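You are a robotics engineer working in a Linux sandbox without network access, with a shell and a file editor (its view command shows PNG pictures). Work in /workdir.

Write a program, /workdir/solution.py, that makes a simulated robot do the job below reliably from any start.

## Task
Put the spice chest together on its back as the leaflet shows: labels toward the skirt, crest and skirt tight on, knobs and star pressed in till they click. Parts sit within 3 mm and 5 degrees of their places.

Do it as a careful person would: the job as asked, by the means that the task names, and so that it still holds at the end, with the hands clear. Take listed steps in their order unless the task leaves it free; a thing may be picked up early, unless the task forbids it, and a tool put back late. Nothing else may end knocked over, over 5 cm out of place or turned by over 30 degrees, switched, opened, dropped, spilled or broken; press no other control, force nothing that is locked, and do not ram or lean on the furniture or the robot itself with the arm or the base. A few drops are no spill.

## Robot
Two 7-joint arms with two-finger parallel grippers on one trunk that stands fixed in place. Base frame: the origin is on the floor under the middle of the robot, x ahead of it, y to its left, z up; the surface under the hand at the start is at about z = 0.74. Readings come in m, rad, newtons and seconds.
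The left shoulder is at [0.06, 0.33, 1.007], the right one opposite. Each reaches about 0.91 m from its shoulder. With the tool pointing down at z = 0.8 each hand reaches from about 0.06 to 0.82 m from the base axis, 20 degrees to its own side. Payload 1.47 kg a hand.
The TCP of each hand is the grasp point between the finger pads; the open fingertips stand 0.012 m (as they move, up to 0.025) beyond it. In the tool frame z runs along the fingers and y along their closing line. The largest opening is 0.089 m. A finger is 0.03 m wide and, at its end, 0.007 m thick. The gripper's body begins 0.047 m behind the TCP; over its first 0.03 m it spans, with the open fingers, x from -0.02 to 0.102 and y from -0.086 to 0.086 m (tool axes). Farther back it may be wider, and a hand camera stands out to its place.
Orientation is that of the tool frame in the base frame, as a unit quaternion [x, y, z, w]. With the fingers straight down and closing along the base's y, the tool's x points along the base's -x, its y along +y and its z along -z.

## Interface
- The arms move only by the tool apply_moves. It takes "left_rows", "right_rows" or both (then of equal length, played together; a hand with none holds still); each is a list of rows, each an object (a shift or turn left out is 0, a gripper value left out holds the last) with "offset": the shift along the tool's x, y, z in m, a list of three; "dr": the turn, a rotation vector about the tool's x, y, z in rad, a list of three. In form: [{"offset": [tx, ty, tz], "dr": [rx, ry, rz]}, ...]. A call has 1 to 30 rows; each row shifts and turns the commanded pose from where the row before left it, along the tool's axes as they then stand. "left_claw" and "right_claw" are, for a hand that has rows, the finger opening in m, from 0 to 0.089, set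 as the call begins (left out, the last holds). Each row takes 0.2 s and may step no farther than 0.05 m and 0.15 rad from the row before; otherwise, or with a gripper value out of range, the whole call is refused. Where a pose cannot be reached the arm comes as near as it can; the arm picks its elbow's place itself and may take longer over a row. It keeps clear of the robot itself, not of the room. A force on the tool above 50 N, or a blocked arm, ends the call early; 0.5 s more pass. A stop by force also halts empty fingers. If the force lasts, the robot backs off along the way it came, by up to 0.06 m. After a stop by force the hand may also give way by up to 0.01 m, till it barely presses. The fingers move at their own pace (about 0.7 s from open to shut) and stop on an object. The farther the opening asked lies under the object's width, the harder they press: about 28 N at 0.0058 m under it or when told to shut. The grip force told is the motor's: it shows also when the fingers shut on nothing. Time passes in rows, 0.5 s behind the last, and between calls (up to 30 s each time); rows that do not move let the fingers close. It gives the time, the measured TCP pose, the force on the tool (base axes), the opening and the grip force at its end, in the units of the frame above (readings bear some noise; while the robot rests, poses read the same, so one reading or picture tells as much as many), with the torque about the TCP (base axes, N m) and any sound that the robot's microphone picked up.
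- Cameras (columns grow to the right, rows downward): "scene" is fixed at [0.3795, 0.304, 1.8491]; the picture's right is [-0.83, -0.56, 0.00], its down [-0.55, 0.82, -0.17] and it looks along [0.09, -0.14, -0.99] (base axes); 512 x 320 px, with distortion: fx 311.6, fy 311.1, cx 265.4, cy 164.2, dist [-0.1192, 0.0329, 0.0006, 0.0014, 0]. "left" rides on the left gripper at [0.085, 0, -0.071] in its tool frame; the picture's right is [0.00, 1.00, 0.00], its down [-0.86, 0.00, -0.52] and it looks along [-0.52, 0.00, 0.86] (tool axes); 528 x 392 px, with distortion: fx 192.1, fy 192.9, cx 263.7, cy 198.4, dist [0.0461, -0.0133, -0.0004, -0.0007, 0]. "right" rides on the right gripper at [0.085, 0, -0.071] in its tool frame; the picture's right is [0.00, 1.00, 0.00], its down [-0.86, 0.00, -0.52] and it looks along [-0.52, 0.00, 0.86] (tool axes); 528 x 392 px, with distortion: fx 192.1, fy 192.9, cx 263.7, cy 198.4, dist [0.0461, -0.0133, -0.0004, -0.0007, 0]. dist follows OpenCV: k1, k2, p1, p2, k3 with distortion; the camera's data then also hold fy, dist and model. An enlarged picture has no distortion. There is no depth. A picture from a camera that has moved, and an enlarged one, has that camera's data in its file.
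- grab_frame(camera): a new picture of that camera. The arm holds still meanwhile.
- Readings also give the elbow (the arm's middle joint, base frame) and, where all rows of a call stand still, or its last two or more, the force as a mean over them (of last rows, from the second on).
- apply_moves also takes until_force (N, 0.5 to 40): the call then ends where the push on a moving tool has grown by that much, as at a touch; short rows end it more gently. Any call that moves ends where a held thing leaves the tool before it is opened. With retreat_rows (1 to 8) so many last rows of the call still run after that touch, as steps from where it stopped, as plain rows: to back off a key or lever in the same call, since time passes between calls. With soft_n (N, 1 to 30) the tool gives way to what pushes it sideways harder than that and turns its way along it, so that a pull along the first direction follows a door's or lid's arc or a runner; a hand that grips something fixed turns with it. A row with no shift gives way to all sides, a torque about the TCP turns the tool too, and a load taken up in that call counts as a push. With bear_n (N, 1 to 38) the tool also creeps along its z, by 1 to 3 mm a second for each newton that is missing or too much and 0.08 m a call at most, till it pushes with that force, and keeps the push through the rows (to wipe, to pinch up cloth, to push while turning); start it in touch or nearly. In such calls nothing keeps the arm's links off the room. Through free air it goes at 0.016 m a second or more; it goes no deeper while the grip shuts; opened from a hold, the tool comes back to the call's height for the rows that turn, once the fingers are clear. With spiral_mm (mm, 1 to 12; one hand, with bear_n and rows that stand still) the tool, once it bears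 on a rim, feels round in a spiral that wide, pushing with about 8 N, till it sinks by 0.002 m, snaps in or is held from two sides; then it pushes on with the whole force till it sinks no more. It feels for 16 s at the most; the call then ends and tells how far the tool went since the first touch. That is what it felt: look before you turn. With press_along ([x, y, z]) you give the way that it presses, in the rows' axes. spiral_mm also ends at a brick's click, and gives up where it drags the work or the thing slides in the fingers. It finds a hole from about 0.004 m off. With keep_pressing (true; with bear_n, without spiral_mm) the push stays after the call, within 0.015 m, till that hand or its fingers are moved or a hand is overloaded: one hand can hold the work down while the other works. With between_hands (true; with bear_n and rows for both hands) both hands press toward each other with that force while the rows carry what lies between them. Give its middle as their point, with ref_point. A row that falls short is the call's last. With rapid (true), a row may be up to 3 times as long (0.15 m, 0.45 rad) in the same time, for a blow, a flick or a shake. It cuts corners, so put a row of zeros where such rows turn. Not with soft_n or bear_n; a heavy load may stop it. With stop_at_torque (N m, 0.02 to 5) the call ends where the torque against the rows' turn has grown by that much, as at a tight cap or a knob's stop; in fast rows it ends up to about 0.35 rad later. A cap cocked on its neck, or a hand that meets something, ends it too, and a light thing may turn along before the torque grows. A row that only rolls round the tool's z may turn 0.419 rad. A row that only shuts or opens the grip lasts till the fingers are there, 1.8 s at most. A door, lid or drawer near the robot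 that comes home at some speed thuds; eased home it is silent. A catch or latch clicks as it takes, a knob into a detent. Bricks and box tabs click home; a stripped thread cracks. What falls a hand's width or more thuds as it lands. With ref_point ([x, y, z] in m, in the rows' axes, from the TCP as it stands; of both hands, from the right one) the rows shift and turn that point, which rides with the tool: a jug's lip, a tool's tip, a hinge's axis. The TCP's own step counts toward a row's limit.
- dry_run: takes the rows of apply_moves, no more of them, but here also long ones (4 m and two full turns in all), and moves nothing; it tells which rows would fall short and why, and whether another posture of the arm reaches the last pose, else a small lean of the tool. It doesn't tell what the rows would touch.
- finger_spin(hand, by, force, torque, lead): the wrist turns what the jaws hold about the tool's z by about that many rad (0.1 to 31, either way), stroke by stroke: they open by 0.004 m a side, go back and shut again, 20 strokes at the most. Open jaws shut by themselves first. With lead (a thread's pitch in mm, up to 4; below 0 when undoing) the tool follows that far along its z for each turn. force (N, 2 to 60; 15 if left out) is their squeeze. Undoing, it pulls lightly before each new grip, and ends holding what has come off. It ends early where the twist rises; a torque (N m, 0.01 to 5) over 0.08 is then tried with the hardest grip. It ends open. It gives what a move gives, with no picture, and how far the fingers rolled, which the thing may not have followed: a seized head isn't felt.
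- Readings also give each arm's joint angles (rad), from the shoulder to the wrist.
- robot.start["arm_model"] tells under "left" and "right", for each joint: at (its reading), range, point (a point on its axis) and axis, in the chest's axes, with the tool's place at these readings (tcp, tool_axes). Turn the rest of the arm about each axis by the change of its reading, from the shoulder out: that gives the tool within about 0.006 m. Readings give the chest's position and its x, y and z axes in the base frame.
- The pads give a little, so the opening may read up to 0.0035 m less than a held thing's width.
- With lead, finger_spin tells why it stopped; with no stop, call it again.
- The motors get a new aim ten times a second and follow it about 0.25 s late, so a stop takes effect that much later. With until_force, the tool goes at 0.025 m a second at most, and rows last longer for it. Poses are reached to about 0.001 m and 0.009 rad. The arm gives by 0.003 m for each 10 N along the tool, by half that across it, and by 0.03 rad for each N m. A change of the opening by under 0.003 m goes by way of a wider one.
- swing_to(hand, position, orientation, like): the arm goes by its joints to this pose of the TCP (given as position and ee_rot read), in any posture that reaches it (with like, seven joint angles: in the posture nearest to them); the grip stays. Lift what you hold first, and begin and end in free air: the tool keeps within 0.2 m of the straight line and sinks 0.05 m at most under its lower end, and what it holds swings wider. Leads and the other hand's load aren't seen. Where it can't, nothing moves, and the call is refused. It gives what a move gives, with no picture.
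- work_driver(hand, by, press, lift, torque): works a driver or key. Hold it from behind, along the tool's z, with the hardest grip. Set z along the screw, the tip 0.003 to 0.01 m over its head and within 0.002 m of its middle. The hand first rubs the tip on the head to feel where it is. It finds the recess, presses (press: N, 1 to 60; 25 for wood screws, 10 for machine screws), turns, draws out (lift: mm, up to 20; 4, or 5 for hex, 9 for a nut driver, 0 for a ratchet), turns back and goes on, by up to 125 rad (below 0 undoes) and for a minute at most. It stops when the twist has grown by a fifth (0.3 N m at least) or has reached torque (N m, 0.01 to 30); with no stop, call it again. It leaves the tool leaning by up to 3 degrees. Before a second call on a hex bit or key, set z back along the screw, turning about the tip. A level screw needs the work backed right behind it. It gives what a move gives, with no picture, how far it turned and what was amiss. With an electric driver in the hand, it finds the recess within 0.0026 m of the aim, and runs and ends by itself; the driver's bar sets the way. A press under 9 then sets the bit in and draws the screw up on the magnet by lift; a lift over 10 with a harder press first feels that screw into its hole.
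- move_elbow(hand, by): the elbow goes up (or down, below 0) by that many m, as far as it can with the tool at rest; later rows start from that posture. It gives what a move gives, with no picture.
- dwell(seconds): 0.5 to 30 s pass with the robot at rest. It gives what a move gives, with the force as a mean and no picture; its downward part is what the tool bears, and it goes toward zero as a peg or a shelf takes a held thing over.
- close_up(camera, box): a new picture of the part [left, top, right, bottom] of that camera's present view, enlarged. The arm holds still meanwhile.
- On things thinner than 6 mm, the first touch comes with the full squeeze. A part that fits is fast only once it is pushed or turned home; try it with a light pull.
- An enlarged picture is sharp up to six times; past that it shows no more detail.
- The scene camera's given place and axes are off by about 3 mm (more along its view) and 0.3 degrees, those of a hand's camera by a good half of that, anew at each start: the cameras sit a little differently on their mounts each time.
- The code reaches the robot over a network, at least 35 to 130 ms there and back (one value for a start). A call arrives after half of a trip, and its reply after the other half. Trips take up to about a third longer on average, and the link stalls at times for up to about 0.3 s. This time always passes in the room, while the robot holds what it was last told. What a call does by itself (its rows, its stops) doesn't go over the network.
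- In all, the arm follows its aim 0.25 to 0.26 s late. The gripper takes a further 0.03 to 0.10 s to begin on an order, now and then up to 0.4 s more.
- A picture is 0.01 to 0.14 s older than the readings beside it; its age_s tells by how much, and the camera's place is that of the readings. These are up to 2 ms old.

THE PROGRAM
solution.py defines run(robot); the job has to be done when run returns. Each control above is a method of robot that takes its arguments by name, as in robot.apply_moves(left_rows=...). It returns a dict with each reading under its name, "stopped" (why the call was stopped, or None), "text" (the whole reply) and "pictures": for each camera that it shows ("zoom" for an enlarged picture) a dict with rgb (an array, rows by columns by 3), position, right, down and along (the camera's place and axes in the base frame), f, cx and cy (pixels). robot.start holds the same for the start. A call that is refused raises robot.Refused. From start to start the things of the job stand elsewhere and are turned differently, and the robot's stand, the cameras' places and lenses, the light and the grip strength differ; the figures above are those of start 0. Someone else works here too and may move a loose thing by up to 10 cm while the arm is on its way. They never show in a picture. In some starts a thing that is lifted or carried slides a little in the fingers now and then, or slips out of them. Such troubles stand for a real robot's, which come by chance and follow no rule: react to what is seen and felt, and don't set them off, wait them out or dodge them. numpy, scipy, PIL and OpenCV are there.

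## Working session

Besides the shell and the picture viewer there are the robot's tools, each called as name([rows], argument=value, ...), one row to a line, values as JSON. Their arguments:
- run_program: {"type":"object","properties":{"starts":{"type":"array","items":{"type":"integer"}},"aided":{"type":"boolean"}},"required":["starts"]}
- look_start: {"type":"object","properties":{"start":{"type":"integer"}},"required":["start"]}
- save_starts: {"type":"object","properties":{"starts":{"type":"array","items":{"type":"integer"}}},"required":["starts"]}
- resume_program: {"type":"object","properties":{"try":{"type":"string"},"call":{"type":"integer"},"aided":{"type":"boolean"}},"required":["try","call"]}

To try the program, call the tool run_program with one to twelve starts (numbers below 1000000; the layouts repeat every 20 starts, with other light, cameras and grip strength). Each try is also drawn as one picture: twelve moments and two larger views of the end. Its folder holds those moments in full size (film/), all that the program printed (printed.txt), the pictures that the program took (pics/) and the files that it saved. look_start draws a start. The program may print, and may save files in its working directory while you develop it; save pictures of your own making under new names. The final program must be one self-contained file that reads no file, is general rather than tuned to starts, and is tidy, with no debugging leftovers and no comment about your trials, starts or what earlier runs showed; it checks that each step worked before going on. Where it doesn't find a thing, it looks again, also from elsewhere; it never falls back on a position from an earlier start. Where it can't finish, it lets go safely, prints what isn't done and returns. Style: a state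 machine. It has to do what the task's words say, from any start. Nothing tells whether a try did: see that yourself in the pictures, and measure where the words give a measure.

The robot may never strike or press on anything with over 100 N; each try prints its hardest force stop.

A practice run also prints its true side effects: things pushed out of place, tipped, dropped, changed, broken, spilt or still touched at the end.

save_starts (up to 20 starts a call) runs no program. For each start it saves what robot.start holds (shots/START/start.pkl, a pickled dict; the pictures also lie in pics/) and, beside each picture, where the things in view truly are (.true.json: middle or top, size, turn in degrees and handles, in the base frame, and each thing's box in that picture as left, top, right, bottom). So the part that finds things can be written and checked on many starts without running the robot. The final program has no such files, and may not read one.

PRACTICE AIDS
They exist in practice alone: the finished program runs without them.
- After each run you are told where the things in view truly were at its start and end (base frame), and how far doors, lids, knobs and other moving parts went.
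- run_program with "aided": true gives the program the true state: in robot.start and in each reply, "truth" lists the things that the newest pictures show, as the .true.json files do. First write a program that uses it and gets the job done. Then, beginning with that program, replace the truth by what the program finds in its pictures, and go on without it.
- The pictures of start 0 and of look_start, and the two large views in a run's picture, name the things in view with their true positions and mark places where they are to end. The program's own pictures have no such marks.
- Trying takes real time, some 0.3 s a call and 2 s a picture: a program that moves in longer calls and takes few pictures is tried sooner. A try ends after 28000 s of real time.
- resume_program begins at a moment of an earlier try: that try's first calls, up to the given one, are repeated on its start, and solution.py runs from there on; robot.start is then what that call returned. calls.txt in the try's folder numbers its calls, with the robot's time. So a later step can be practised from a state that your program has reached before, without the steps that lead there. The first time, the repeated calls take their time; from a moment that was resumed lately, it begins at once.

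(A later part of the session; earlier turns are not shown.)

```bash
cd /workdir; cat src/60_scene.py
```

```text
# ---------------------------------------------------------------------------------------------
# The scene: what stands where
# ---------------------------------------------------------------------------------------------

class Relief:
    """Maps of the table, seen from above."""

    CELL = 2 * MM
    CORNER = np.array([0.05, -0.8])
    SIZE = (560, 880)

    @classmethod
    def cells(cls, points):
        index = ((points[..., :2] - np.float32(cls.CORNER)) / np.float32(cls.CELL) + 0.5).astype(np.int32)
        return np.clip(index[..., 0], 0, cls.SIZE[0] - 1), np.clip(index[..., 1], 0, cls.SIZE[1] - 1)

    @classmethod
    def points(cls, window, height):
        """The points of those cells that two slices pick."""
        x, y = [cls.CORNER[i] + np.arange(cls.SIZE[i])[window[i]] * cls.CELL for i in (0, 1)]
        return np.stack(np.broadcast_arrays(x[:, None], y, height), -1)

    @classmethod
    def window(cls, points, margin=0.0, stride=1):
        low, high = cls.cells(points.min(0) - margin), cls.cells(points.max(0) + margin)
        return tuple(slice(a, b + 1, stride) for a, b in zip(low, high))

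    @classmethod
    def grown(cls, heights, margin):
        size = 2 * round(margin / cls.CELL) + 1
        return cv2.dilate(heights, cv2.getStructuringElement(cv2.MORPH_ELLIPSE, (size, size)))

    @classmethod
    def depth(cls, heights, points):
        """How far the deepest of each set of points lies under the heights."""
        return (heights[cls.cells(points)] - points[..., 2]).max(-1)

    @classmethod
    def inside(cls, mask):
        """How far each cell lies inside the mask."""
        return cv2.distanceTransform(np.uint8(mask), cv2.DIST_L2, 5) * cls.CELL


LEVEL = np.array([6, 6, 0.3, 0.5, 0.5, 80]) * MM
ASKEW = np.array([6, 6, 4, 100, 100, 80]) * MM
SEATED = np.array([1.2, 1.2, 5, 30, 30, 50]) * MM
MOUNTED = np.array([3, 3, 5, 5, 5, 5]) * MM
EVERYWHERE = np.array([[0.2, -0.6, 0], [1.02, 0.8, 0]])


class Scene:
    """The things of the job, and the table that they stand on."""

    def __init__(self):
        self.rack = Thing('rack', Kind(rack_shape()))
        self.stand = Thing('peg board', Kind(stand_shape()))
        self.case = Thing('case', case_kind())
        self.long = Thing('long divider', divider_kind(long_divider_shape(), 30, (52, 70, 88)))
        short, knob = divider_kind(short_divider_shape(), 21, (36, 48)), knob_kind()
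        self.shorts = [Thing('short divider', short) for _ in range(2)]
        self.crest = Thing('crest', board_kind(CREST_OUTLINE, [hole(0, 28.5, 16, 5)]))
        self.skirt = Thing('skirt', board_kind(SKIRT_OUTLINE))
        self.drawers = [Thing(colour + ' drawer', drawer_kind(colour))
                        for colour in ('red', 'yellow', 'green', 'blue', 'cream', 'brown')]
        self.star = Thing('star', star_kind())
        self.knobs = [Thing('knob', knob) for _ in range(6)]
        self.dividers, self.boards = [self.long, *self.shorts], [self.crest, self.skirt]
        self.pegs, self.fixtures = [self.star, *self.knobs], [self.rack, self.stand]
        self.things = [self.case, self.rack, self.stand, *self.drawers, *self.boards, *self.dividers, *self.pegs]
        for divider, slot in zip(self.dividers, RACK_SLOTS):
            divider.put(shift(0, slot * MM, 8 * MM), self.rack)
        self.bare = self.off_table = None
        self.unknown = np.full(Relief.SIZE, TABLE, np.float32)
        self.patches = {}

    def standing(self, but=()):
        """The things that stand by themselves at a known place."""
        return [thing for thing in self.things
                if thing.host is None and thing.frame is not None and not thing.held and thing not in but]

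    def patch(self, thing):
        """The window of the maps that a thing covers, and the heights of its top there."""
        key = thing.shape, thing.frame.tobytes()
        if self.patches.get(thing, (None,))[0] != key:
            window = Relief.window(thing.corners, Relief.CELL)
            back = inverse(thing.frame)
            origins = place(back, Relief.points(window, TABLE + 1))
            depths = thing.shape.pierce(origins, -back[:3, 2], 0.5 * MM).min(-1)
            self.patches[thing] = key, window, TABLE + 1 - depths
        return self.patches[thing][1:]

    def heights(self, but=()):
        heights = np.full(Relief.SIZE, TABLE, np.float32)
        for thing in self.standing(but):
            window, top = self.patch(thing)
            heights[window] = np.maximum(heights[window], top)
        return heights

    def map_table(self, views):
        """Finds the bare table top.

        What stands behind it, like the leaflet, is taken to rise steeply, and strange things on it to be tall.
        """
        points = Relief.points(np.s_[::2, ::2], TABLE)
        votes, voters, doubters = 0, 0, 0
        for sight in self.sights(None, views):
            agreement, telling = sight.agreement(points, COLOUR['table'])
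            weight = telling * norm(points - sight.eye) ** -4
            votes, voters = votes + weight * (agreement > 0.3), voters + weight
            doubters += telling & (agreement <= 0.3)
        seen, denied = [cv2.resize(cv2.blur(np.float32(verdict), (5, 5)), Relief.SIZE[::-1]) > 0.6
                        for verdict in (votes > 0.55 * voters, doubters > 1)]
        covered = Relief.grown(self.heights(), 10 * MM) > TABLE
        ground = Relief.inside(Relief.inside(~(seen | covered)) < 25 * MM) > 25 * MM
        patches = ndimage.label(Relief.inside(ground) > 15 * MM)[0]
        self.bare = ground & (Relief.inside(patches != np.bincount(patches[patches > 0]).argmax()) < 25 * MM)
        outline = cv2.convexHull(cv2.findNonZero(np.uint8(self.bare)))
        self.off_table = Relief.inside(cv2.fillConvexPoly(np.ones(Relief.SIZE, np.uint8), outline, 0))
        rows, columns = np.indices(Relief.SIZE)
        front, side = [np.median(self.bare.argmax(axis)[self.bare.any(axis)]) for axis in (0, 1)]
        behind = np.maximum.accumulate(np.where(self.bare & (columns > side + 5), rows, -1))
        rise = np.maximum(2.1 * (rows - behind) * Relief.CELL * (behind >= 0), 0.4 * Relief.inside(~self.bare))
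        amid = cv2.morphologyEx(np.uint8(self.bare), cv2.MORPH_CLOSE, np.ones((125, 1), np.uint8), borderValue=0) > 0
        strange = cv2.morphologyEx(np.uint8(amid & denied & ~self.bare), cv2.MORPH_OPEN, np.ones((15, 55), np.uint8))
        self.unknown = np.float32(TABLE + np.clip(rise, 0.2 * strange, 0.28) * (rows > front))

    def sights(self, thing, views):
        others = {other: other.frame for other in self.standing()}
        return [Sight(view, [(other.shape, frame) for other, frame in (others | view.loads).items()
                             if other is not thing]) for view in views]

    @staticmethod
    def clearest(sights, shape, frame, least=0.25):
        """The sights, three at most, that show most of a shape in that pose, and at least that share of it."""
        points = place(frame, shape.faces[::5, 0])
        shown = np.array([sight.lookup(points)[2].mean() for sight in sights])
        worth = shown ** 2 / np.array([norm(sight.eye - points.mean(0)) for sight in sights])
        return [sights[i] for i in np.argsort(-worth)[:3] if shown[i] > least and worth[i] > 0.4 * worth.max()]

    def refit(self, thing, views, frame=None, slack=LEVEL, least=0.06):
        """Fits a thing near to where it should be. None if the views don't show that place."""
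        frame = thing.frame if frame is None else frame
        sights = self.clearest(self.sights(thing, views), thing.shape, frame, least)
        return fit_edges(thing.shape, frame, sights, np.eye(3), slack) if sights else None

    def likely_places(self, thing, sights, region, heights, count):
        """Points on top of the heights round which the views show the thing's colour."""
        shape = thing.shape
        stride = int(np.clip(shape.radius / 5 / Relief.CELL, 1, 6))
        window = Relief.window(region, 0, stride)
        floor = cv2.erode(heights, np.ones((5, 5), np.uint8))[window]
        tints = {COLOUR[piece.shape.colour] for piece in [thing, *thing.guests]}
        blur, blobs = 0.3 * shape.radius / (stride * Relief.CELL), []
        for height in np.unique(place(thing.kind.rests, shape.heart[None])[:, 0, 2].round(2)):
            points = Relief.points(window, floor + height)
            votes, weights = 0, 0
            for sight in sights:
                agreement, telling = np.max([sight.agreement(points, tint) for tint in tints], 0)
                weight = norm(points - sight.eye) ** -3
                votes, weights = votes + weight * agreement, weights + weight * telling
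            share = np.float32(np.clip(votes / (weights + 10), 0, 1))
            blobs.append(cv2.GaussianBlur(share, (0, 0), blur) - cv2.GaussianBlur(share, (0, 0), 2.2 * blur))
        blob = np.max(blobs, 0) * np.interp(self.off_table[window], (0.015, 0.04, 0.15), (1, 0.3, 0))
        peaks = (blob == ndimage.maximum_filter(blob, int(5 * blur))) & (blob > 0.02)
        return Relief.points(window, floor)[peaks][np.argsort(-blob[peaks])[:count]]

    def fit_at(self, thing, sights, point, enough=CONVINCING):
        """The best fit of a thing that lies in any way round a point of some level surface, or in a crack there."""
        shape, kind = thing.shape, thing.kind
        rests = pose(-place(kind.rests, shape.heart[None])[:, 0] * (1, 1, 0)) @ kind.rests
        sights = self.clearest(sights, shape, pose(point) @ rests[0])
        if not sights:
            return Fit(pose(point))
        step = 0.2 * shape.radius
        offsets = np.arange(-2, 3) * step
        places = pose(point) @ shift(offsets[:, None], offsets).reshape(-1, 4, 4)
        fits = []
        for i, rest in enumerate(rests):
            span = 2 * np.pi / (kind.symmetry if i == 0 and not thing.guests else 1)
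            poses = product(places, turn(Z, np.arange(0, span - 0.01, 20 * DEG)), rest)
            frames = match_colours(shape, poses, sights, SLIDING, 0.7 * step, 4 if i == 0 else 2)
            fits += [fit_edges(shape, frame, sights, np.eye(3), LEVEL) for frame in frames]
            if max(fit.merit for fit in fits) > enough:
                break
        best = max(fits, key=lambda fit: fit.merit)
        at_the_edge = not self.bare[Relief.window(point[None], 15 * MM)].all()
        if 0.6 < best.merit < CONVINCING and (at_the_edge or thing not in self.pegs):
            askew = fit_edges(shape, best.frame, sights, np.eye(3), ASKEW, (4 * MM, 2.5 * MM, 1.5 * MM))
            if askew.merit > max(best.merit + 0.08, 0.88):
                return askew
        return best

    def fit_leaning(self, thing, sights, point, level):
        """The best fit of a thing that has fallen against another round a point, given its best level pose there."""
        shape = thing.shape
        sights = self.clearest(sights, shape, pose(point - shape.heart * (1, 1, 0)))
        if not sights:
            return Fit(pose(point))
        rolls = np.arange(-150, 181, 30) if thing.kind.tumbles else np.arange(-90, 91, 30)
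        attitudes = product(round_the_clock(18), turn(Y, np.radians([-20, 0, 20])), turn(X, rolls * DEG),
                            round_the_clock(4)[:2 if thing in self.drawers else 1])
        hearts, soles = place(attitudes, shape.heart[None])[:, 0], place(attitudes, shape.corners)[..., 2].min(-1)
        step = 0.2 * shape.radius
        offsets = np.arange(-2, 3) * step
        poses = product(pose(point), shift(offsets[:, None], offsets), pose(-np.c_[hearts[:, :2], soles]) @ attitudes)
        tips = np.radians([10, 20, 30])[:, None, None] * rotate(round_the_clock(8), X[None])[:, 0]
        tipped = about(place(level, shape.middle[None])[0], np.eye(3), np.c_[0 * tips, tips].reshape(-1, 6)) @ level
        tipped = raised(tipped, point[2] - place(tipped, shape.corners)[..., 2].min(-1))
        fits = [fit_edges(shape, frame, sights, np.eye(3), ASKEW, (4 * MM, 2.5 * MM, 1.5 * MM))
                for frame in [*tipped, *match_colours(shape, poses, sights, TOPPLING, 0.7 * step, 4)]]
        return max(fits, key=lambda fit: fit.merit)

    def hunt(self, things, views, region):
        """Looks for things of one kind in a region, and notes where they are."""
        first, sights = things[0], self.sights(things[0], views)
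        heights, fits = self.heights(), []

        def credible(fit):
            """It isn't inside something else and, if it is small, more than one view shows it."""
            return (np.mean(Relief.depth(heights, place(fit.frame, first.shape.faces[:, :1])) > 6 * MM) < 0.08
                    and (first not in self.pegs or len(self.clearest(sights, first.shape, fit.frame)) > 1))

        count, fallen = 2 * len(things) + 6, any(thing.handled for thing in things) and first not in self.knobs
        points = list(self.likely_places(first, sights, region, heights, count))
        if fallen:
            lids = cv2.morphologyEx(heights, cv2.MORPH_CLOSE, np.ones((55, 55), np.uint8))
            points[:0] = [point for point in self.likely_places(first, sights, region, lids, 2)
                          if point[2] > TABLE + 0.05]
        levels = []
        for point in points:
            levels.append(self.fit_at(first, sights, point))
            fits += filter(credible, levels[-1:])
            if sum(fit.merit > CONVINCING for fit in fits) == len(things):
                break
        if fallen and all(fit.outline < 0.8 for fit in fits):
            leaning = [self.fit_leaning(first, sights, point, level.frame) for point, level in zip(points[:4], levels)]
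            least = max([CONVINCING] + [fit.merit + 0.1 for fit in fits])
            fits += [fit for fit in filter(credible, leaning) if fit.outline > 0.68 and fit.merit > least
                     and place(fit.frame, first.shape.corners)[:, 2].min() > TABLE - 4 * MM]
        missing = list(things)
        for fit in sorted(fits, key=lambda fit: -fit.merit):
            taken = any(norm(thing.frame[:3, 3] - fit.frame[:3, 3]) < thing.shape.radius
                        for thing in things if thing not in missing)
            if missing and fit.sure and not taken:
                missing.pop().put(fit.frame)

    def hunt_lost(self, views, region=EVERYWHERE, but=()):
        lost = [thing for thing in self.things if thing.host is None and thing.frame is None and thing not in but]
        for _, group in itertools.groupby(lost, lambda thing: thing.shape):
            self.hunt(list(group), views, region)

    def track(self, thing, views, least=0.06):
        """The best fit of a thing within a centimetre of where it should be. None if no view shows that place."""
        best = self.refit(thing, views, least=least)
        if best is None:
            return None
        for step in 7 * MM * thing.bearings[:, :3, 0]:
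            fit = self.refit(thing, views, pose(step) @ thing.frame)
            if fit and fit.merit > best.merit + 0.02:
                best = fit
        return self.refit(thing, views, best.frame) or best

    def confirm(self, thing, views):
        """Tells whether the views show a thing about where it should be, and if so notes its exact pose."""
        fit = self.track(thing, views)
        if fit and fit.good:
            thing.put(fit.frame)
        return bool(fit and fit.good)

    def identify(self, thing, views):
        """Like confirm, but also tries the other ways in which the thing may lie about there."""
        best = self.track(thing, views)
        if best is None:
            return False
        if best.merit < CONVINCING or (thing.kind.tumbles and not thing.guests):
            heart = place(thing.frame, thing.shape.heart[None])[0]
            floor = max(thing.corners[:, 2].min(), TABLE)
            other = self.fit_at(thing, self.sights(thing, views), np.r_[heart[:2], floor], enough=np.inf)
            if other.sure and other.merit > best.merit + 0.02:
                best = other
        if best.good:
            thing.put(best.frame)
            if thing in self.drawers and not thing.guests and lean(thing.frame) < 0.2 and self.is_turned(thing, views):
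                thing.turn_round()
        return best.good

    def is_turned(self, drawer, views):
        """Whether a drawer's knob hole, which is dark and lies off the middle, shows on the wrong side of it."""
        patch = shift(0, 4.3 * MM, DRAWER_HEIGHT) @ round_the_clock(6) @ shift(x=1.8 * MM)
        points = place(drawer.frame @ round_the_clock(2), patch[:, :3, 3])
        contrast = 0
        for sight in self.sights(drawer.root, views):
            if sight.lookup(points)[2].all():
                light = sample(sight.view.tones()[..., 0], sight.view.project(points)[0]).mean(-1)
                contrast += light[0] - light[1]
        return contrast > 0.35

    def review(self, views, region=EVERYWHERE):
        """Checks all things in a region against new views, and looks for those that aren't where they were.

        A part that has fallen comes first, since it may hide others.
        """
        self.hunt_lost(views, region, [thing for thing in self.things if not thing.handled])
        fallen = [thing for thing in self.things if thing.handled and thing.frame is None]
        for thing in self.standing():
            if np.all((region[0, :2] < thing.middle[:2]) & (thing.middle[:2] < region[1, :2])):
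                fit = self.track(thing, views, 0.25)
                if fit:
                    thing.put(fit.frame if fit.good or (fallen and fit.merit > 0.55) else None)
        self.hunt_lost(views, region)

    def adjust(self, views, lenses):
        """Refines how the cameras sit on their mounts, together with the poses of all things that they show."""
        things = self.standing()
        unknowns = [*lenses, *things]
        slack = np.ravel([MOUNTED] * len(lenses) + [LEVEL] * len(things))
        change = np.ravel([untwist(lens.error) for lens in lenses] + [np.zeros(6)] * len(things))
        for reach in (3 * MM, 2 * MM, 1.5 * MM):
            profiles, motions = [], []
            for thing in things:
                for sight in self.sights(thing, views):
                    if edges := sight.edge_profiles(thing.shape, thing.frame, reach):
                        rows = np.zeros((len(edges.points), len(unknowns), 6))
                        rows[:, unknowns.index(thing)] = edges.motions(thing.middle, np.eye(3))
                        rows[:, unknowns.index(sight.view.lens)] = -edges.motions(sight.eye, sight.view.frame[:3, :3])
                        profiles.append(edges)
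                        motions.append(rows.reshape(len(rows), -1))
            if not profiles:
                return
            step = Edges.join(profiles).settle(np.concatenate(motions), reach, slack, change)[0]
            change += step
            for unknown, own in zip(unknowns, step.reshape(-1, 6)):
                if unknown in lenses:
                    unknown.error = unknown.error @ twist(own)
                else:
                    unknown.put(about(unknown.middle, np.eye(3), own) @ unknown.frame)

    def explore(self, views, lenses):
        """Makes the first sense of the table: the large things set the cameras right for the small ones."""
        for _ in range(2):
            self.map_table(views)
            self.hunt_lost(views, but=self.pegs)
        self.adjust(views, lenses)
        self.map_table(views)
        self.review(views)
        self.map_table(views)

    def fit_in_hand(self, thing, view, tool):
        """Fits a held thing, which may have slid down between the pads or, less likely, sideways or round."""
        shape, axes, sights = thing.shape, tool[:3, :3], self.sights(thing, [view])
        small = thing in self.pegs
        spins = either_way(5, 10, 15) * (thing is self.star)
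        pitches = either_way(0, 8, 16, 24) + either_way(*range(40, 131, 15)) * (thing in self.knobs)
        slack = np.array([1.5, 0.5, 2, 8, 0.7 / shape.radius, 50 if spins else 12]) * MM
        pads = place(thing.frame, shape.heart[None])[0] if small else tool[:3, 3] + 15 * MM * axes[:, 2]
        best = Fit(thing.frame)
        mishaps = ([(0, pitch, 0) for pitch in pitches] + [(0, 0, spin) for spin in spins]
                   + [(aside, 0, 0) for aside in either_way(3, 6, 9, 12)])
        for aside, pitch, spin in sorted(mishaps, key=norm):
            for slide in range(0, 12 if small else 24, 3):
                moved = pose((aside * np.cross(axes[:, 1], Z) - slide * Z) * MM) @ thing.frame
                start = about(pads, axes, [0, 0, 0, 0, pitch * DEG, spin * DEG]) @ moved
                fit = fit_edges(shape, start, sights, axes, slack, (2.5 * MM, 1.2 * MM))
                if fit.pinned + fit.merit > best.pinned + best.merit + 0.1:
                    best = fit
            if best.good and aside == pitch == 0 and not small:
                break
        return best
```

```bash
cd /workdir; ls; ls runs* 2>/dev/null | tail -15; cat dev/summ.py; cat dev/dbg.py
```

```text
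dev
pics
runs
shots
solution.py
src
start0
027_start169
027_start175
027_start177
028_start168
028_start180
028_start183
028_start186
028_start187
028_start188
028_start190
028_start192
028_start194
028_start198
028_start199
028_start202
"""summ.py NNN: setbacks and ends of the tries of a run"""
import glob,sys,re
for d in sorted(glob.glob(f'/workdir/runs/{sys.argv[1]}_*'),key=lambda d:int(d.split('start')[1])):
    L=open(d+'/log.txt').read().splitlines(); print('==',d.split('/')[-1],L[-1][:60],open(d+'/printed.txt').read().strip()[-90:])
    for i,l in enumerate(L):
        if 'SETBACK' in l: print(f'  {i+1}:',l.replace('SETBACK ','')[:150])
        if 'CRASH' in l: print('\n'.join(L[i:i+40][-9:-1]))
# ---- development instrumentation (not part of the final program)
import pickle as _pk, time as _tm
_LOG=open('log.txt','w'); _T0=_tm.time(); _N=[0,0.0,0]; _J=[None]; _NOW=['']; _TRUTH=[None]
def _f(x):
    if isinstance(x,np.ndarray): return '('+' '.join(f'{v:.1f}' for v in x.ravel())+')'
    return f'{x:.2f}' if isinstance(x,(float,np.floating)) else str(x)
def log(*a): print(f'[{_N[1]:4.0f} c{_N[2]}]',*map(_f,a),file=_LOG,flush=True)
def _show(T): return None if T is None else np.r_[T[:3,3]*1000,np.arctan2(T[1,0],T[0,0])/DEG,lean(T)/DEG]
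def _delta(A,B): return untwist(inverse(A)@B)*np.r_[[1000]*3,[1/DEG]*3]
_call=Rig.call
def _logged(self,control,**k):
    try: r=_call(self,control,**k)
    except self.robot.Refused as e: log('    REFUSED',control,str(e)[:200]); raise
    _N[1]=r['time']; _N[2]+=1
    extra=[l for l in r['text'].split('\n') if l.strip() and not l.startswith(('time','left_','right_','chest','left joints','right joints'))]
    h='left' if 'left_rows' in k or k.get('hand')=='left' else 'right'
    if r['stopped'] or extra or 'until_force' in k or k.get(h+'_claw')==0:
        a=getattr(self,h); st=_J[0].stance
        log('    .',control[:5],h[0],len(k.get(h+'_rows',[])),(r['stopped'] or '')[:70],[e[:110] for e in extra if not r['stopped'] or r['stopped'] not in e] or '','F',a.force,'T',a.torque*10,'w',a.width*1000,
            'off',(a.tool[:3,3]-st.tool[:3,3])*1000 if _NOW[0] not in('press','push') and st and (st.spot.host is None or st.spot.host.frame is not None) else a.tool[:3,3]*1000)
    return r
Rig.call=_logged
def _state():
    S=_J[0].scene; return [(t.local,t.host and S.things.index(t.host),t.held) for t in S.things]
_view=Arm.view
def _saved(self,picture):
    v=_view(self,picture); _N[0]+=1; _N[2]+=1; v.id=_N[0]
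    d=dict(picture); d['rgb']=cv2.imencode('.png',picture['rgb'])[1]; d['cam']=self.side; d['truth']=_TRUTH[0]; d['time']=_N[1]; d['lens']=(self.lens.error,self.lens.table); d['things']=_state()
    d['state']={a.side+k:x for a in self.rig.arms for k,x in (('_grip_width',a.width),('_position',a.tool[:3,3]),('_ee_rot',Rotation.from_matrix(a.tool[:3,:3]).as_quat()))}
    _pk.dump(d,open(f'v{_N[0]:03d}.pkl','wb')); return v
Arm.view=_saved
_refit=Scene.refit; _track=Scene.track; _IN=[0]
def _fitlog(tag,thing,views,f):
    if len(views)<3 or not(f and f.good): log('    '+tag,thing.name,'v',views[-1].id,*(('ok' if f.good else 'BAD',f.outline,f.colour,_delta(thing.frame,f.frame)) if f else ('UNSEEN',)))
def _refit_logged(self,thing,views,frame=None,**k):
    f=_refit(self,thing,views,frame,**k)
    if frame is None and not _IN[0]: _fitlog('fit',thing,views,f)
    return f
def _track_logged(self,thing,views,least=0.06):
    _IN[0]=1; f=_track(self,thing,views,least); _IN[0]=0
    if least<.1 or f and (not f.good or apart(f.frame,thing.frame)[0]>.002): _fitlog('trk',thing,views,f)
    return f
Scene.refit=_refit_logged; Scene.track=_track_logged
_inhand=Scene.fit_in_hand
def _inhand_logged(self,thing,view,tool):
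    f=_inhand(self,thing,view,tool); log('    hand',thing.name,'v',view.id,'ok' if f.good else 'BAD',f.outline,f.colour,_delta(thing.frame,f.frame),'lean',lean(f.frame)/DEG); return f
Scene.fit_in_hand=_inhand_logged
_ident=Scene.identify
def _ident_logged(self,thing,views):
    a=thing.frame; r=_ident(self,thing,views)
    if r and (apart(a,thing.frame)[0]>.004 or apart(a,thing.frame)[1]>.15): log('    now',thing.name,_show(thing.frame))
    return r
Scene.identify=_ident_logged
_review=Scene.review
def _review_logged(self,views,region=EVERYWHERE):
    a=[t.local for t in self.things]; _review(self,views,region)
    for t,b in zip(self.things,a):
        if _J[0].surveys and t.host is None and (b is None or t.local is None or apart(b,t.local)[0]>.004): log('    found',t.name,_show(t.local))
Scene.review=_review_logged
_hunt=Scene.hunt_lost
def _hunt_logged(self,views,region=EVERYWHERE,but=()):
    a=[t for t in self.things if t.host is None and t.local is None and t not in but]; _hunt(self,views,region,but)
    if len(a)>6: log('    first hunt; missing',[t.name for t in a if t.local is None],'tipped',[(t.name,round(lean(t.local)/DEG)) for t in a if t.local is not None and lean(t.local)>.2])
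Scene.hunt_lost=_hunt_logged
_swing=Arm.swing
def _swing_logged(self,target,joints):
    if self.load: log('    loaded swing',joints-self.joints,np.array(apart(self.aim,target))*[1000,57])
    return _swing(self,target,joints)
Arm.swing=_swing_logged
_note=Job.note
def _note_logged(self,setback,state):
    log('SETBACK',self.part and self.part.name,':',setback); self.setbacks[self.part]+=1
    return state if self.setbacks[self.part]<=_PATIENCE and _N[1]<_LIMIT else State.STOP
Job.note=_note_logged; _PATIENCE=8; _LIMIT=1800; _WALL=3300
def _wrap(name):
    f=getattr(Job,name)
    def g(self):
        _J[0]=self; _NOW[0]=name; st=self.stance; t0=_tm.process_time()
        if name in('approach','carry','hand_over','level','nudge','press','push','search','survey','inspect','recover','stop'): log(name.upper(),self.part and self.part.name)
        if name in('grip','place'): log(name.upper(),self.part.name,st.arm.side[0],'tool',_show(st.tool@DOWN),'lift',st.lift*1000,'open',st.opening*1000,'cost',st.cost,st.spot.host.name if st.spot.host else 'table','GOAL'*(st.spot in self.goals))
        if name!='stop' and (_tm.time()-_T0>_WALL or _N[1]>_LIMIT): log('SETBACK out of time'); return State.STOP
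        try: return f(self)
        finally:
            if _tm.process_time()-t0>6: log('    cpu',name,_tm.process_time()-t0)
            if name in('push','inspect') and self.scene.case.frame is not None: log('    gaps',*[self.board_offset(b)*[1000,1000,57] for b in self.scene.boards if self.lined_up(b)])
            if name=='survey': _pk.dump({'frames':[t.local for t in self.scene.things],'bare':self.scene.bare,'unknown':self.scene.unknown},open(f'scene{self.surveys}.pkl','wb'))
    setattr(Job,name,g)
for _s in State: _wrap(_s.name.lower())
class _Spy:
    """records the truth of aided runs beside the views"""
    def __init__(s,r): s._r=r; s.start=r.start; s.Refused=r.Refused; _pk.dump({k:v for k,v in r.start.items()},open('start.pkl','wb'))
    def __getattr__(s,n):
        f=getattr(s._r,n)
        def g(**k):
            r=f(**k)
            if 'truth' in r and r.get('pictures'): _TRUTH[0]=r['truth']
            return r
        return g
```

```bash
cd /workdir; grep -n -i "star" runs/028_start198/log.txt | cut -c1-190 | head -40; echo; grep -n "INSPECT" -A8 runs/028_start187/log.txt | cut -c1-170 | sed -n 8,40p; echo; echo star fits in all runs; grep -h -E "hand star|fit star" runs/02[5678]_*/log.txt | cut -c1-110 | awk '{$1="";print}' | head -80
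```

```text
304:[ 575 c346] APPROACH star
305:[ 583 c350]     trk star v 90 ok 0.80 0.81 (-1.1 0.5 -0.1 0.0 0.0 0.3)
306:[ 583 c350] GRIP star l tool (468.2 -206.7 774.0 -1.1 0.0) lift 0.00 open 52.90 cost 0.12 table 
309:[ 588 c353] CARRY star
310:[ 597 c357]     hand star v 91 ok 0.74 0.79 (-4.1 -0.3 2.6 0.1 0.9 -0.6) lean 0.80
312:[ 597 c358] PLACE star l tool (645.1 293.7 780.2 58.8 0.9) lift 1.89 open 44.90 cost 0.02 crest GOAL
317:[ 604 c364]     fit star v 94 ok 0.81 0.74 (-0.1 0.2 1.6 -0.8 0.5 -6.0)
318:[ 614 c371]     fit star v 96 ok 0.85 0.77 (-0.1 0.7 1.7 0.2 -0.5 -6.4)
319:[ 614 c371] SETBACK star : it is not in its place
320:[ 614 c371] SEARCH star
321:[ 621 c375]     found star (645.8 290.4 751.6 123.2 2.0)
322:[ 621 c375] PRESS star
485:[ 835 c517]     fit star v 133 ok 0.89 0.81 (-0.1 0.0 2.3 0.6 0.0 -6.0)
486:[ 835 c517] SETBACK star : it is no longer in its place
488:[ 835 c517] SEARCH star
489:[ 842 c521]     found star (644.7 290.1 750.4 -20.4 5.1)
490:[ 842 c521] PRESS star
497:[ 855 c529]     fit star v 137 ok 0.88 0.39 (0.1 -0.0 0.4 0.7 -0.1 -6.4)
498:[ 866 c536]     fit star v 139 ok 0.83 0.73 (0.4 0.0 0.4 0.6 0.3 -6.4)
499:[ 866 c536] SETBACK star : it is not in its place
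500:[ 866 c536] SEARCH star
501:[ 874 c541]     found star (646.4 290.2 750.0 -20.9 5.2)
502:[ 874 c541] PRESS star
509:[ 888 c549]     fit star v 143 ok 0.90 0.35 (0.1 -0.1 0.4 0.7 -0.0 -6.4)
510:[ 899 c556]     fit star v 145 ok 0.84 0.73 (-0.1 -0.2 1.3 0.5 0.3 -6.5)
511:[ 899 c556] SETBACK star : it is not in its place
512:[ 899 c556] SEARCH star
513:[ 907 c561]     found star (646.3 290.1 750.2 50.9 4.6)
514:[ 907 c561] PRESS star
521:[ 920 c569]     fit star v 149 ok 0.89 0.36 (0.0 -0.1 0.6 0.9 -0.1 -6.4)
522:[ 930 c576]     fit star v 151 ok 0.85 0.73 (0.3 0.1 1.2 0.6 0.2 -6.5)
523:[ 930 c576] SETBACK star : it is not in its place
524:[ 930 c576] SEARCH star
525:[ 938 c581]     found star (645.7 289.4 750.1 51.1 2.0)
526:[ 938 c581] PRESS star
533:[ 950 c589]     fit star v 155 ok 0.88 0.36 (0.0 -0.1 0.5 0.7 -0.1 -6.4)
534:[ 960 c596]     fit star v 157 ok 0.84 0.75 (0.2 -0.1 1.1 0.6 0.1 -6.4)
535:[ 960 c596] SETBACK star : it is not in its place
536:[ 960 c596] SEARCH star
537:[ 967 c601]     found star (646.2 290.1 749.9 -20.9 4.7)

376-[ 629 c399]     trk skirt v 110 ok 0.70 0.93 (0.0 -0.0 -0.1 0.0 0.0 0.0)
377-[ 631 c400]     . apply l 6   F (0.5 0.1 1.2) T (0.1 -0.4 0.3) w 0.00 off (643.4 241.9 810.6)
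--
401:[ 658 c418] INSPECT None
402-[ 670 c423]     trk case v 115 ok 0.66 0.71 (-0.7 1.6 0.4 0.0 0.0 -0.1)
403-[ 670 c423]     fit crest v 115 ok 0.82 0.86 (0.1 -1.5 -0.0 -0.0 -0.0 0.2)
404-[ 670 c423]     fit skirt v 115 ok 0.93 0.92 (-0.2 -0.1 -0.0 0.0 -0.0 0.2)
405-[ 670 c423]     trk crest v 115 ok 0.82 0.86 (0.0 0.0 -0.0 -0.0 -0.0 -0.0)
406-[ 670 c423]     trk skirt v 115 ok 0.93 0.92 (-0.0 0.0 -0.1 -0.0 -0.0 0.0)
407-[ 670 c423]     fit red drawer v 115 ok 0.74 0.79 (0.8 0.6 0.8 0.1 -0.3 -0.0)
408-[ 670 c423]     fit yellow drawer v 115 ok 0.75 0.69 (0.3 -0.5 1.4 -0.3 -0.5 0.4)
409-[ 670 c423]     fit green drawer v 115 ok 0.82 0.90 (-0.4 -0.1 2.1 0.2 -0.1 0.4)
--
433:[ 696 c436] INSPECT None
434-[ 696 c436]     gaps (-1.2 0.4 0.2) (1.6 0.2 0.1)
435-[ 696 c436] PUSH skirt
436-[ 702 c439]     . apply l 2   F (0.2 0.5 0.1) T (0.2 0.2 0.1) w 0.00 off (619.8 200.4 885.7)
437-[ 702 c440]     trk case v 120 ok 0.68 0.62 (-0.9 1.8 -0.0 -0.0 0.0 0.2)
438-[ 702 c440]     fit crest v 120 UNSEEN
439-[ 702 c440]     fit skirt v 120 ok 0.64 0.93 (-0.8 0.9 -0.0 0.0 0.0 -0.1)
440-[ 702 c440]     trk skirt v 120 ok 0.64 0.93 (-0.0 0.0 -0.1 0.0 0.0 0.0)
441-[ 705 c441]     . apply l 6   F (-0.5 -0.3 0.5) T (-0.2 0.1 -0.4) w 0.00 off (642.9 242.2 809.6)
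--
465:[ 732 c459] INSPECT None
466-[ 743 c464]     trk case v 125 ok 0.67 0.76 (-0.2 1.8 0.7 0.0 0.0 0.1)
467-[ 743 c464]     fit crest v 125 ok 0.79 0.88 (0.1 -1.3 -0.0 0.0 0.0 -0.0)
468-[ 743 c464]     fit skirt v 125 ok 0.94 0.92 (0.1 -0.7 -0.0 0.0 -0.0 0.0)
469-[ 743 c464]     trk crest v 125 ok 0.79 0.88 (0.0 0.0 -0.0 -0.0 0.0 -0.0)
470-[ 743 c464]     trk skirt v 125 ok 0.94 0.92 (0.0 0.0 -0.0 0.0 -0.0 -0.0)
471-[ 743 c464]     fit red drawer v 125 ok 0.79 0.81 (0.8 -0.3 2.5 -0.6 0.0 0.2)
472-[ 743 c464]     fit yellow drawer v 125 ok 0.76 0.72 (-0.1 -0.2 1.9 -0.0 -0.4 0.3)
473-[ 743 c464]     fit green drawer v 125 ok 0.78 0.83 (-1.3 0.3 2.0 0.1 0.1 0.2)
--

star fits in all runs
 424 c261] hand star v 73 ok 0.84 0.84 (0.1 -0.3 0.5 0.0 0.3 0.4) lean 0.49
 440 c270] fit star v 76 ok 0.82 0.57 (1.0 -0.2 4.0 -0.5 0.7 -0.0)
 719 c440] fit star v 117 ok 0.80 0.74 (-0.6 -0.1 4.1 0.1 0.3 -0.1)
 444 c263] hand star v 73 ok 0.88 0.82 (0.0 -0.3 0.5 0.0 0.1 -0.4) lean 0.23
 459 c272] fit star v 76 ok 0.91 0.77 (-0.0 -0.2 1.5 -0.0 0.3 0.7)
 726 c449] fit star v 126 ok 0.90 0.82 (-0.1 0.0 2.1 0.3 -0.6 0.5)
 488 c280] hand star v 76 ok 0.89 0.74 (-0.4 0.7 -0.0 -0.0 -0.5 -3.7) lean 0.48
 496 c287] fit star v 79 ok 0.88 0.78 (0.5 0.1 1.0 -0.4 -0.5 4.1)
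 714 c428] fit star v 114 ok 0.91 0.85 (-0.1 0.1 2.5 0.5 0.5 4.2)
 440 c275] hand star v 78 ok 0.89 0.89 (0.2 -0.2 0.2 -0.1 -0.0 -0.1) lean 0.23
 448 c282] fit star v 81 ok 0.86 0.75 (1.1 -0.0 2.7 -0.2 0.9 0.3)
 685 c453] fit star v 126 ok 0.82 0.73 (-0.2 0.1 3.9 0.1 -0.1 0.1)
 482 c284] hand star v 78 ok 0.85 0.75 (-0.1 -0.4 -0.0 0.0 0.1 -0.2) lean 0.20
 720 c441] fit star v 117 ok 0.87 0.70 (-0.2 -0.1 2.5 -0.2 -0.5 0.5)
 596 c349] hand star v 93 ok 0.87 0.83 (0.2 -0.1 0.1 0.0 0.4 -0.5) lean 0.15
 611 c358] fit star v 96 ok 0.87 0.78 (0.4 -0.0 2.6 -0.6 0.6 0.8)
 928 c550] fit star v 146 ok 0.88 0.75 (-0.3 -0.1 3.3 -0.3 -0.4 0.4)
 462 c274] hand star v 76 ok 0.86 0.65 (-0.1 -0.1 0.1 -0.0 0.2 -0.6) lean 0.12
 477 c283] fit star v 79 ok 0.88 0.71 (-0.1 -0.0 1.2 0.0 0.5 0.4)
 738 c446] fit star v 120 ok 0.92 0.84 (-0.0 0.1 2.8 0.3 -0.5 0.2)
 558 c321] hand star v 85 ok 0.86 0.56 (-0.3 0.8 0.5 0.0 -0.4 -7.5) lean 0.55
 819 c481] fit star v 125 ok 0.77 0.79 (0.5 0.5 4.7 0.3 -0.1 0.0)
 518 c310] hand star v 81 ok 0.84 0.75 (0.0 0.2 0.6 -0.0 -0.2 0.1) lean 0.13
 525 c317] fit star v 84 ok 0.71 0.65 (-1.6 0.1 3.8 -0.2 -0.3 -0.1)
 730 c455] fit star v 119 ok 0.73 0.78 (0.4 -0.3 4.3 -0.2 -0.4 0.3)
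 553 c327] hand star v 93 ok 0.58 0.66 (-1.5 -0.7 0.5 -5.4 -0.8 -0.2) lean 87.59
 580 c342] hand star v 96 ok 0.74 0.76 (-0.3 0.6 0.5 0.9 1.2 1.2) lean 1.31
 587 c349] fit star v 99 BAD 0.45 0.44 (-1.8 -0.0 0.8 -0.1 0.8 1.7)
 599 c357] fit star v 101 BAD 0.31 0.46 (0.2 -0.2 -2.2 0.1 0.1 3.3)
 606 c361] fit star v 103 BAD 0.35 0.48 (0.3 -0.7 -2.6 -0.3 -0.2 2.9)
 621 c369] hand star v 105 ok 0.83 0.66 (-0.6 -0.0 -1.5 -0.0 0.1 0.4) lean 0.27
 818 c508] fit star v 143 ok 0.79 0.83 (-0.5 -0.0 5.0 -0.4 0.3 -0.3)
 512 c320] hand star v 86 ok 0.85 0.73 (-0.0 0.8 0.1 -0.1 -0.1 -0.6) lean 0.23
 718 c462] fit star v 124 ok 0.77 0.82 (0.4 -0.2 4.4 -0.0 -0.4 0.7)
 562 c341] hand star v 94 ok 0.87 0.84 (0.4 0.4 0.5 -0.1 -0.1 0.1) lean 0.18
 570 c348] fit star v 97 ok 0.74 0.87 (-1.3 -0.3 2.4 -0.3 0.4 -0.6)
 862 c520] fit star v 141 ok 0.79 0.83 (0.1 0.2 4.8 0.3 -0.1 -0.1)
 448 c279] hand star v 78 ok 0.88 0.79 (-0.4 -0.7 -0.1 0.1 0.0 0.1) lean 0.30
 692 c441] fit star v 121 ok 0.86 0.85 (0.3 -0.1 3.5 0.2 -0.4 -1.3)
 535 c329] hand star v 88 ok 0.80 0.81 (0.7 0.1 1.2 0.9 -0.7 1.4) lean 1.29
 541 c336] fit star v 91 ok 0.78 0.68 (-0.0 1.6 9.2 -0.1 0.2 0.1)
 768 c490] fit star v 129 ok 0.79 0.77 (-0.0 -0.7 5.0 -0.4 0.0 0.3)
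 548 c317] hand star v 84 ok 0.88 0.85 (0.0 0.7 0.0 -0.1 -0.1 -2.2) lean 0.05
 556 c324] fit star v 87 ok 0.85 0.75 (-0.6 -0.2 2.4 -0.5 -0.6 2.4)
 799 c483] fit star v 127 ok 0.86 0.82 (0.1 -0.0 3.6 0.2 0.4 2.6)
 72 c34] hand star v 13 ok 0.87 -0.01 (-0.6 -0.6 -0.7 0.0 -0.0 -0.5) lean 0.10
 80 c41] fit star v 16 ok 0.79 0.59 (0.0 -0.1 -0.2 0.0 0.6 0.6)
 510 c301] fit star v 84 ok 0.84 0.53 (0.6 -0.2 0.0 0.0 0.0 0.6)
 520 c308] hand star v 85 ok 0.90 0.79 (0.3 0.9 0.2 -0.2 0.0 0.0) lean 0.24
 527 c315] fit star v 88 ok 0.89 0.55 (-0.5 -0.3 2.5 -0.4 -0.2 -1.9)
 780 c476] fit star v 134 ok 0.86 0.68 (0.0 0.1 3.1 0.2 0.4 -1.4)
 93 c49] hand star v 16 ok 0.85 0.51 (-0.7 -0.3 -0.2 0.0 -0.0 -0.4) lean 0.28
 108 c58] fit star v 19 ok 0.81 0.72 (0.7 0.2 0.7 0.0 0.6 0.9)
 418 c271] hand star v 76 ok 0.86 0.68 (-0.3 -0.5 0.3 -0.0 0.0 -0.6) lean 0.24
 433 c280] fit star v 79 ok 0.82 0.77 (0.6 -0.0 2.6 -0.2 0.7 1.1)
 641 c426] fit star v 116 ok 0.84 0.84 (-0.1 -0.0 3.7 0.1 -0.3 0.8)
 448 c276] hand star v 76 ok 0.85 0.80 (0.4 -0.1 0.3 -0.0 0.3 -0.4) lean 0.30
 456 c283] fit star v 79 ok 0.70 0.86 (1.7 -0.1 3.7 -0.3 -0.4 1.2)
 762 c482] fit star v 133 ok 0.76 0.80 (-0.2 0.0 4.7 0.2 0.4 0.6)
 613 c376] hand star v 104 ok 0.86 0.52 (0.3 1.1 -0.6 -0.0 -0.1 -4.3) lean 0.14
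 619 c381] hand star v 106 ok 0.83 0.68 (0.3 0.2 -0.3 0.0 0.0 0.0) lean 0.29
 626 c388] fit star v 109 ok 0.83 0.91 (0.0 0.3 -0.2 -0.5 -0.6 3.2)
 628 c390] fit star v 110 ok 0.76 0.93 (-0.2 0.4 -0.0 0.0 -0.0 3.7)
 638 c397] hand star v 111 ok 0.88 0.55 (0.9 0.8 2.0 -0.1 -0.5 0.3) lean 0.46
 645 c404] fit star v 114 ok 0.89 0.77 (-0.4 -0.0 1.7 -0.5 -0.6 -0.8)
 832 c533] fit star v 146 ok 0.85 0.73 (0.1 -0.3 3.1 0.1 0.2 -0.3)
 468 c282] hand star v 78 ok 0.60 0.51 (-1.0 -0.3 0.4 -5.1 -0.7 -0.2) lean 87.57
 497 c298] hand star v 81 ok 0.86 0.79 (0.4 -0.3 -0.5 -0.4 0.1 0.1) lean 0.55
 504 c305] fit star v 84 ok 0.85 0.75 (0.0 -0.2 1.4 -0.4 0.2 -0.9)
 729 c448] fit star v 119 ok 0.85 0.86 (-0.2 -0.2 3.6 0.1 -0.2 -0.5)
 65 c34] hand star v 13 ok 0.77 0.62 (-2.5 -0.2 3.3 0.0 1.4 -0.1) lean 1.15
 72 c41] fit star v 16 ok 0.71 0.77 (0.6 0.2 0.6 -0.6 0.7 -0.6)
 541 c334] fit star v 90 ok 0.74 0.85 (0.1 0.7 0.0 -0.0 0.0 -0.7)
 551 c341] hand star v 91 ok 0.86 0.73 (0.3 -0.3 0.3 0.0 0.2 -0.1) lean 0.32
 883 c552] fit star v 155 ok 0.77 0.81 (-0.5 -0.2 5.4 -0.4 0.3 -0.1)
 440 c276] hand star v 76 ok 0.87 0.66 (-0.0 -0.6 -0.4 -0.0 0.0 -1.0) lean 0.05
 714 c444] fit star v 117 ok 0.88 0.78 (0.1 0.0 2.5 0.3 -0.7 0.8)
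 92 c49] hand star v 16 ok 0.85 0.50 (-0.3 -0.5 -0.3 0.0 -0.1 -0.2) lean 0.36
 106 c58] fit star v 19 ok 0.79 0.72 (0.6 0.1 0.6 0.0 0.6 -0.1)
 634 c366] hand star v 100 ok 0.84 0.85 (-0.1 0.6 -0.2 0.0 0.6 -1.2) lean 0.86
```

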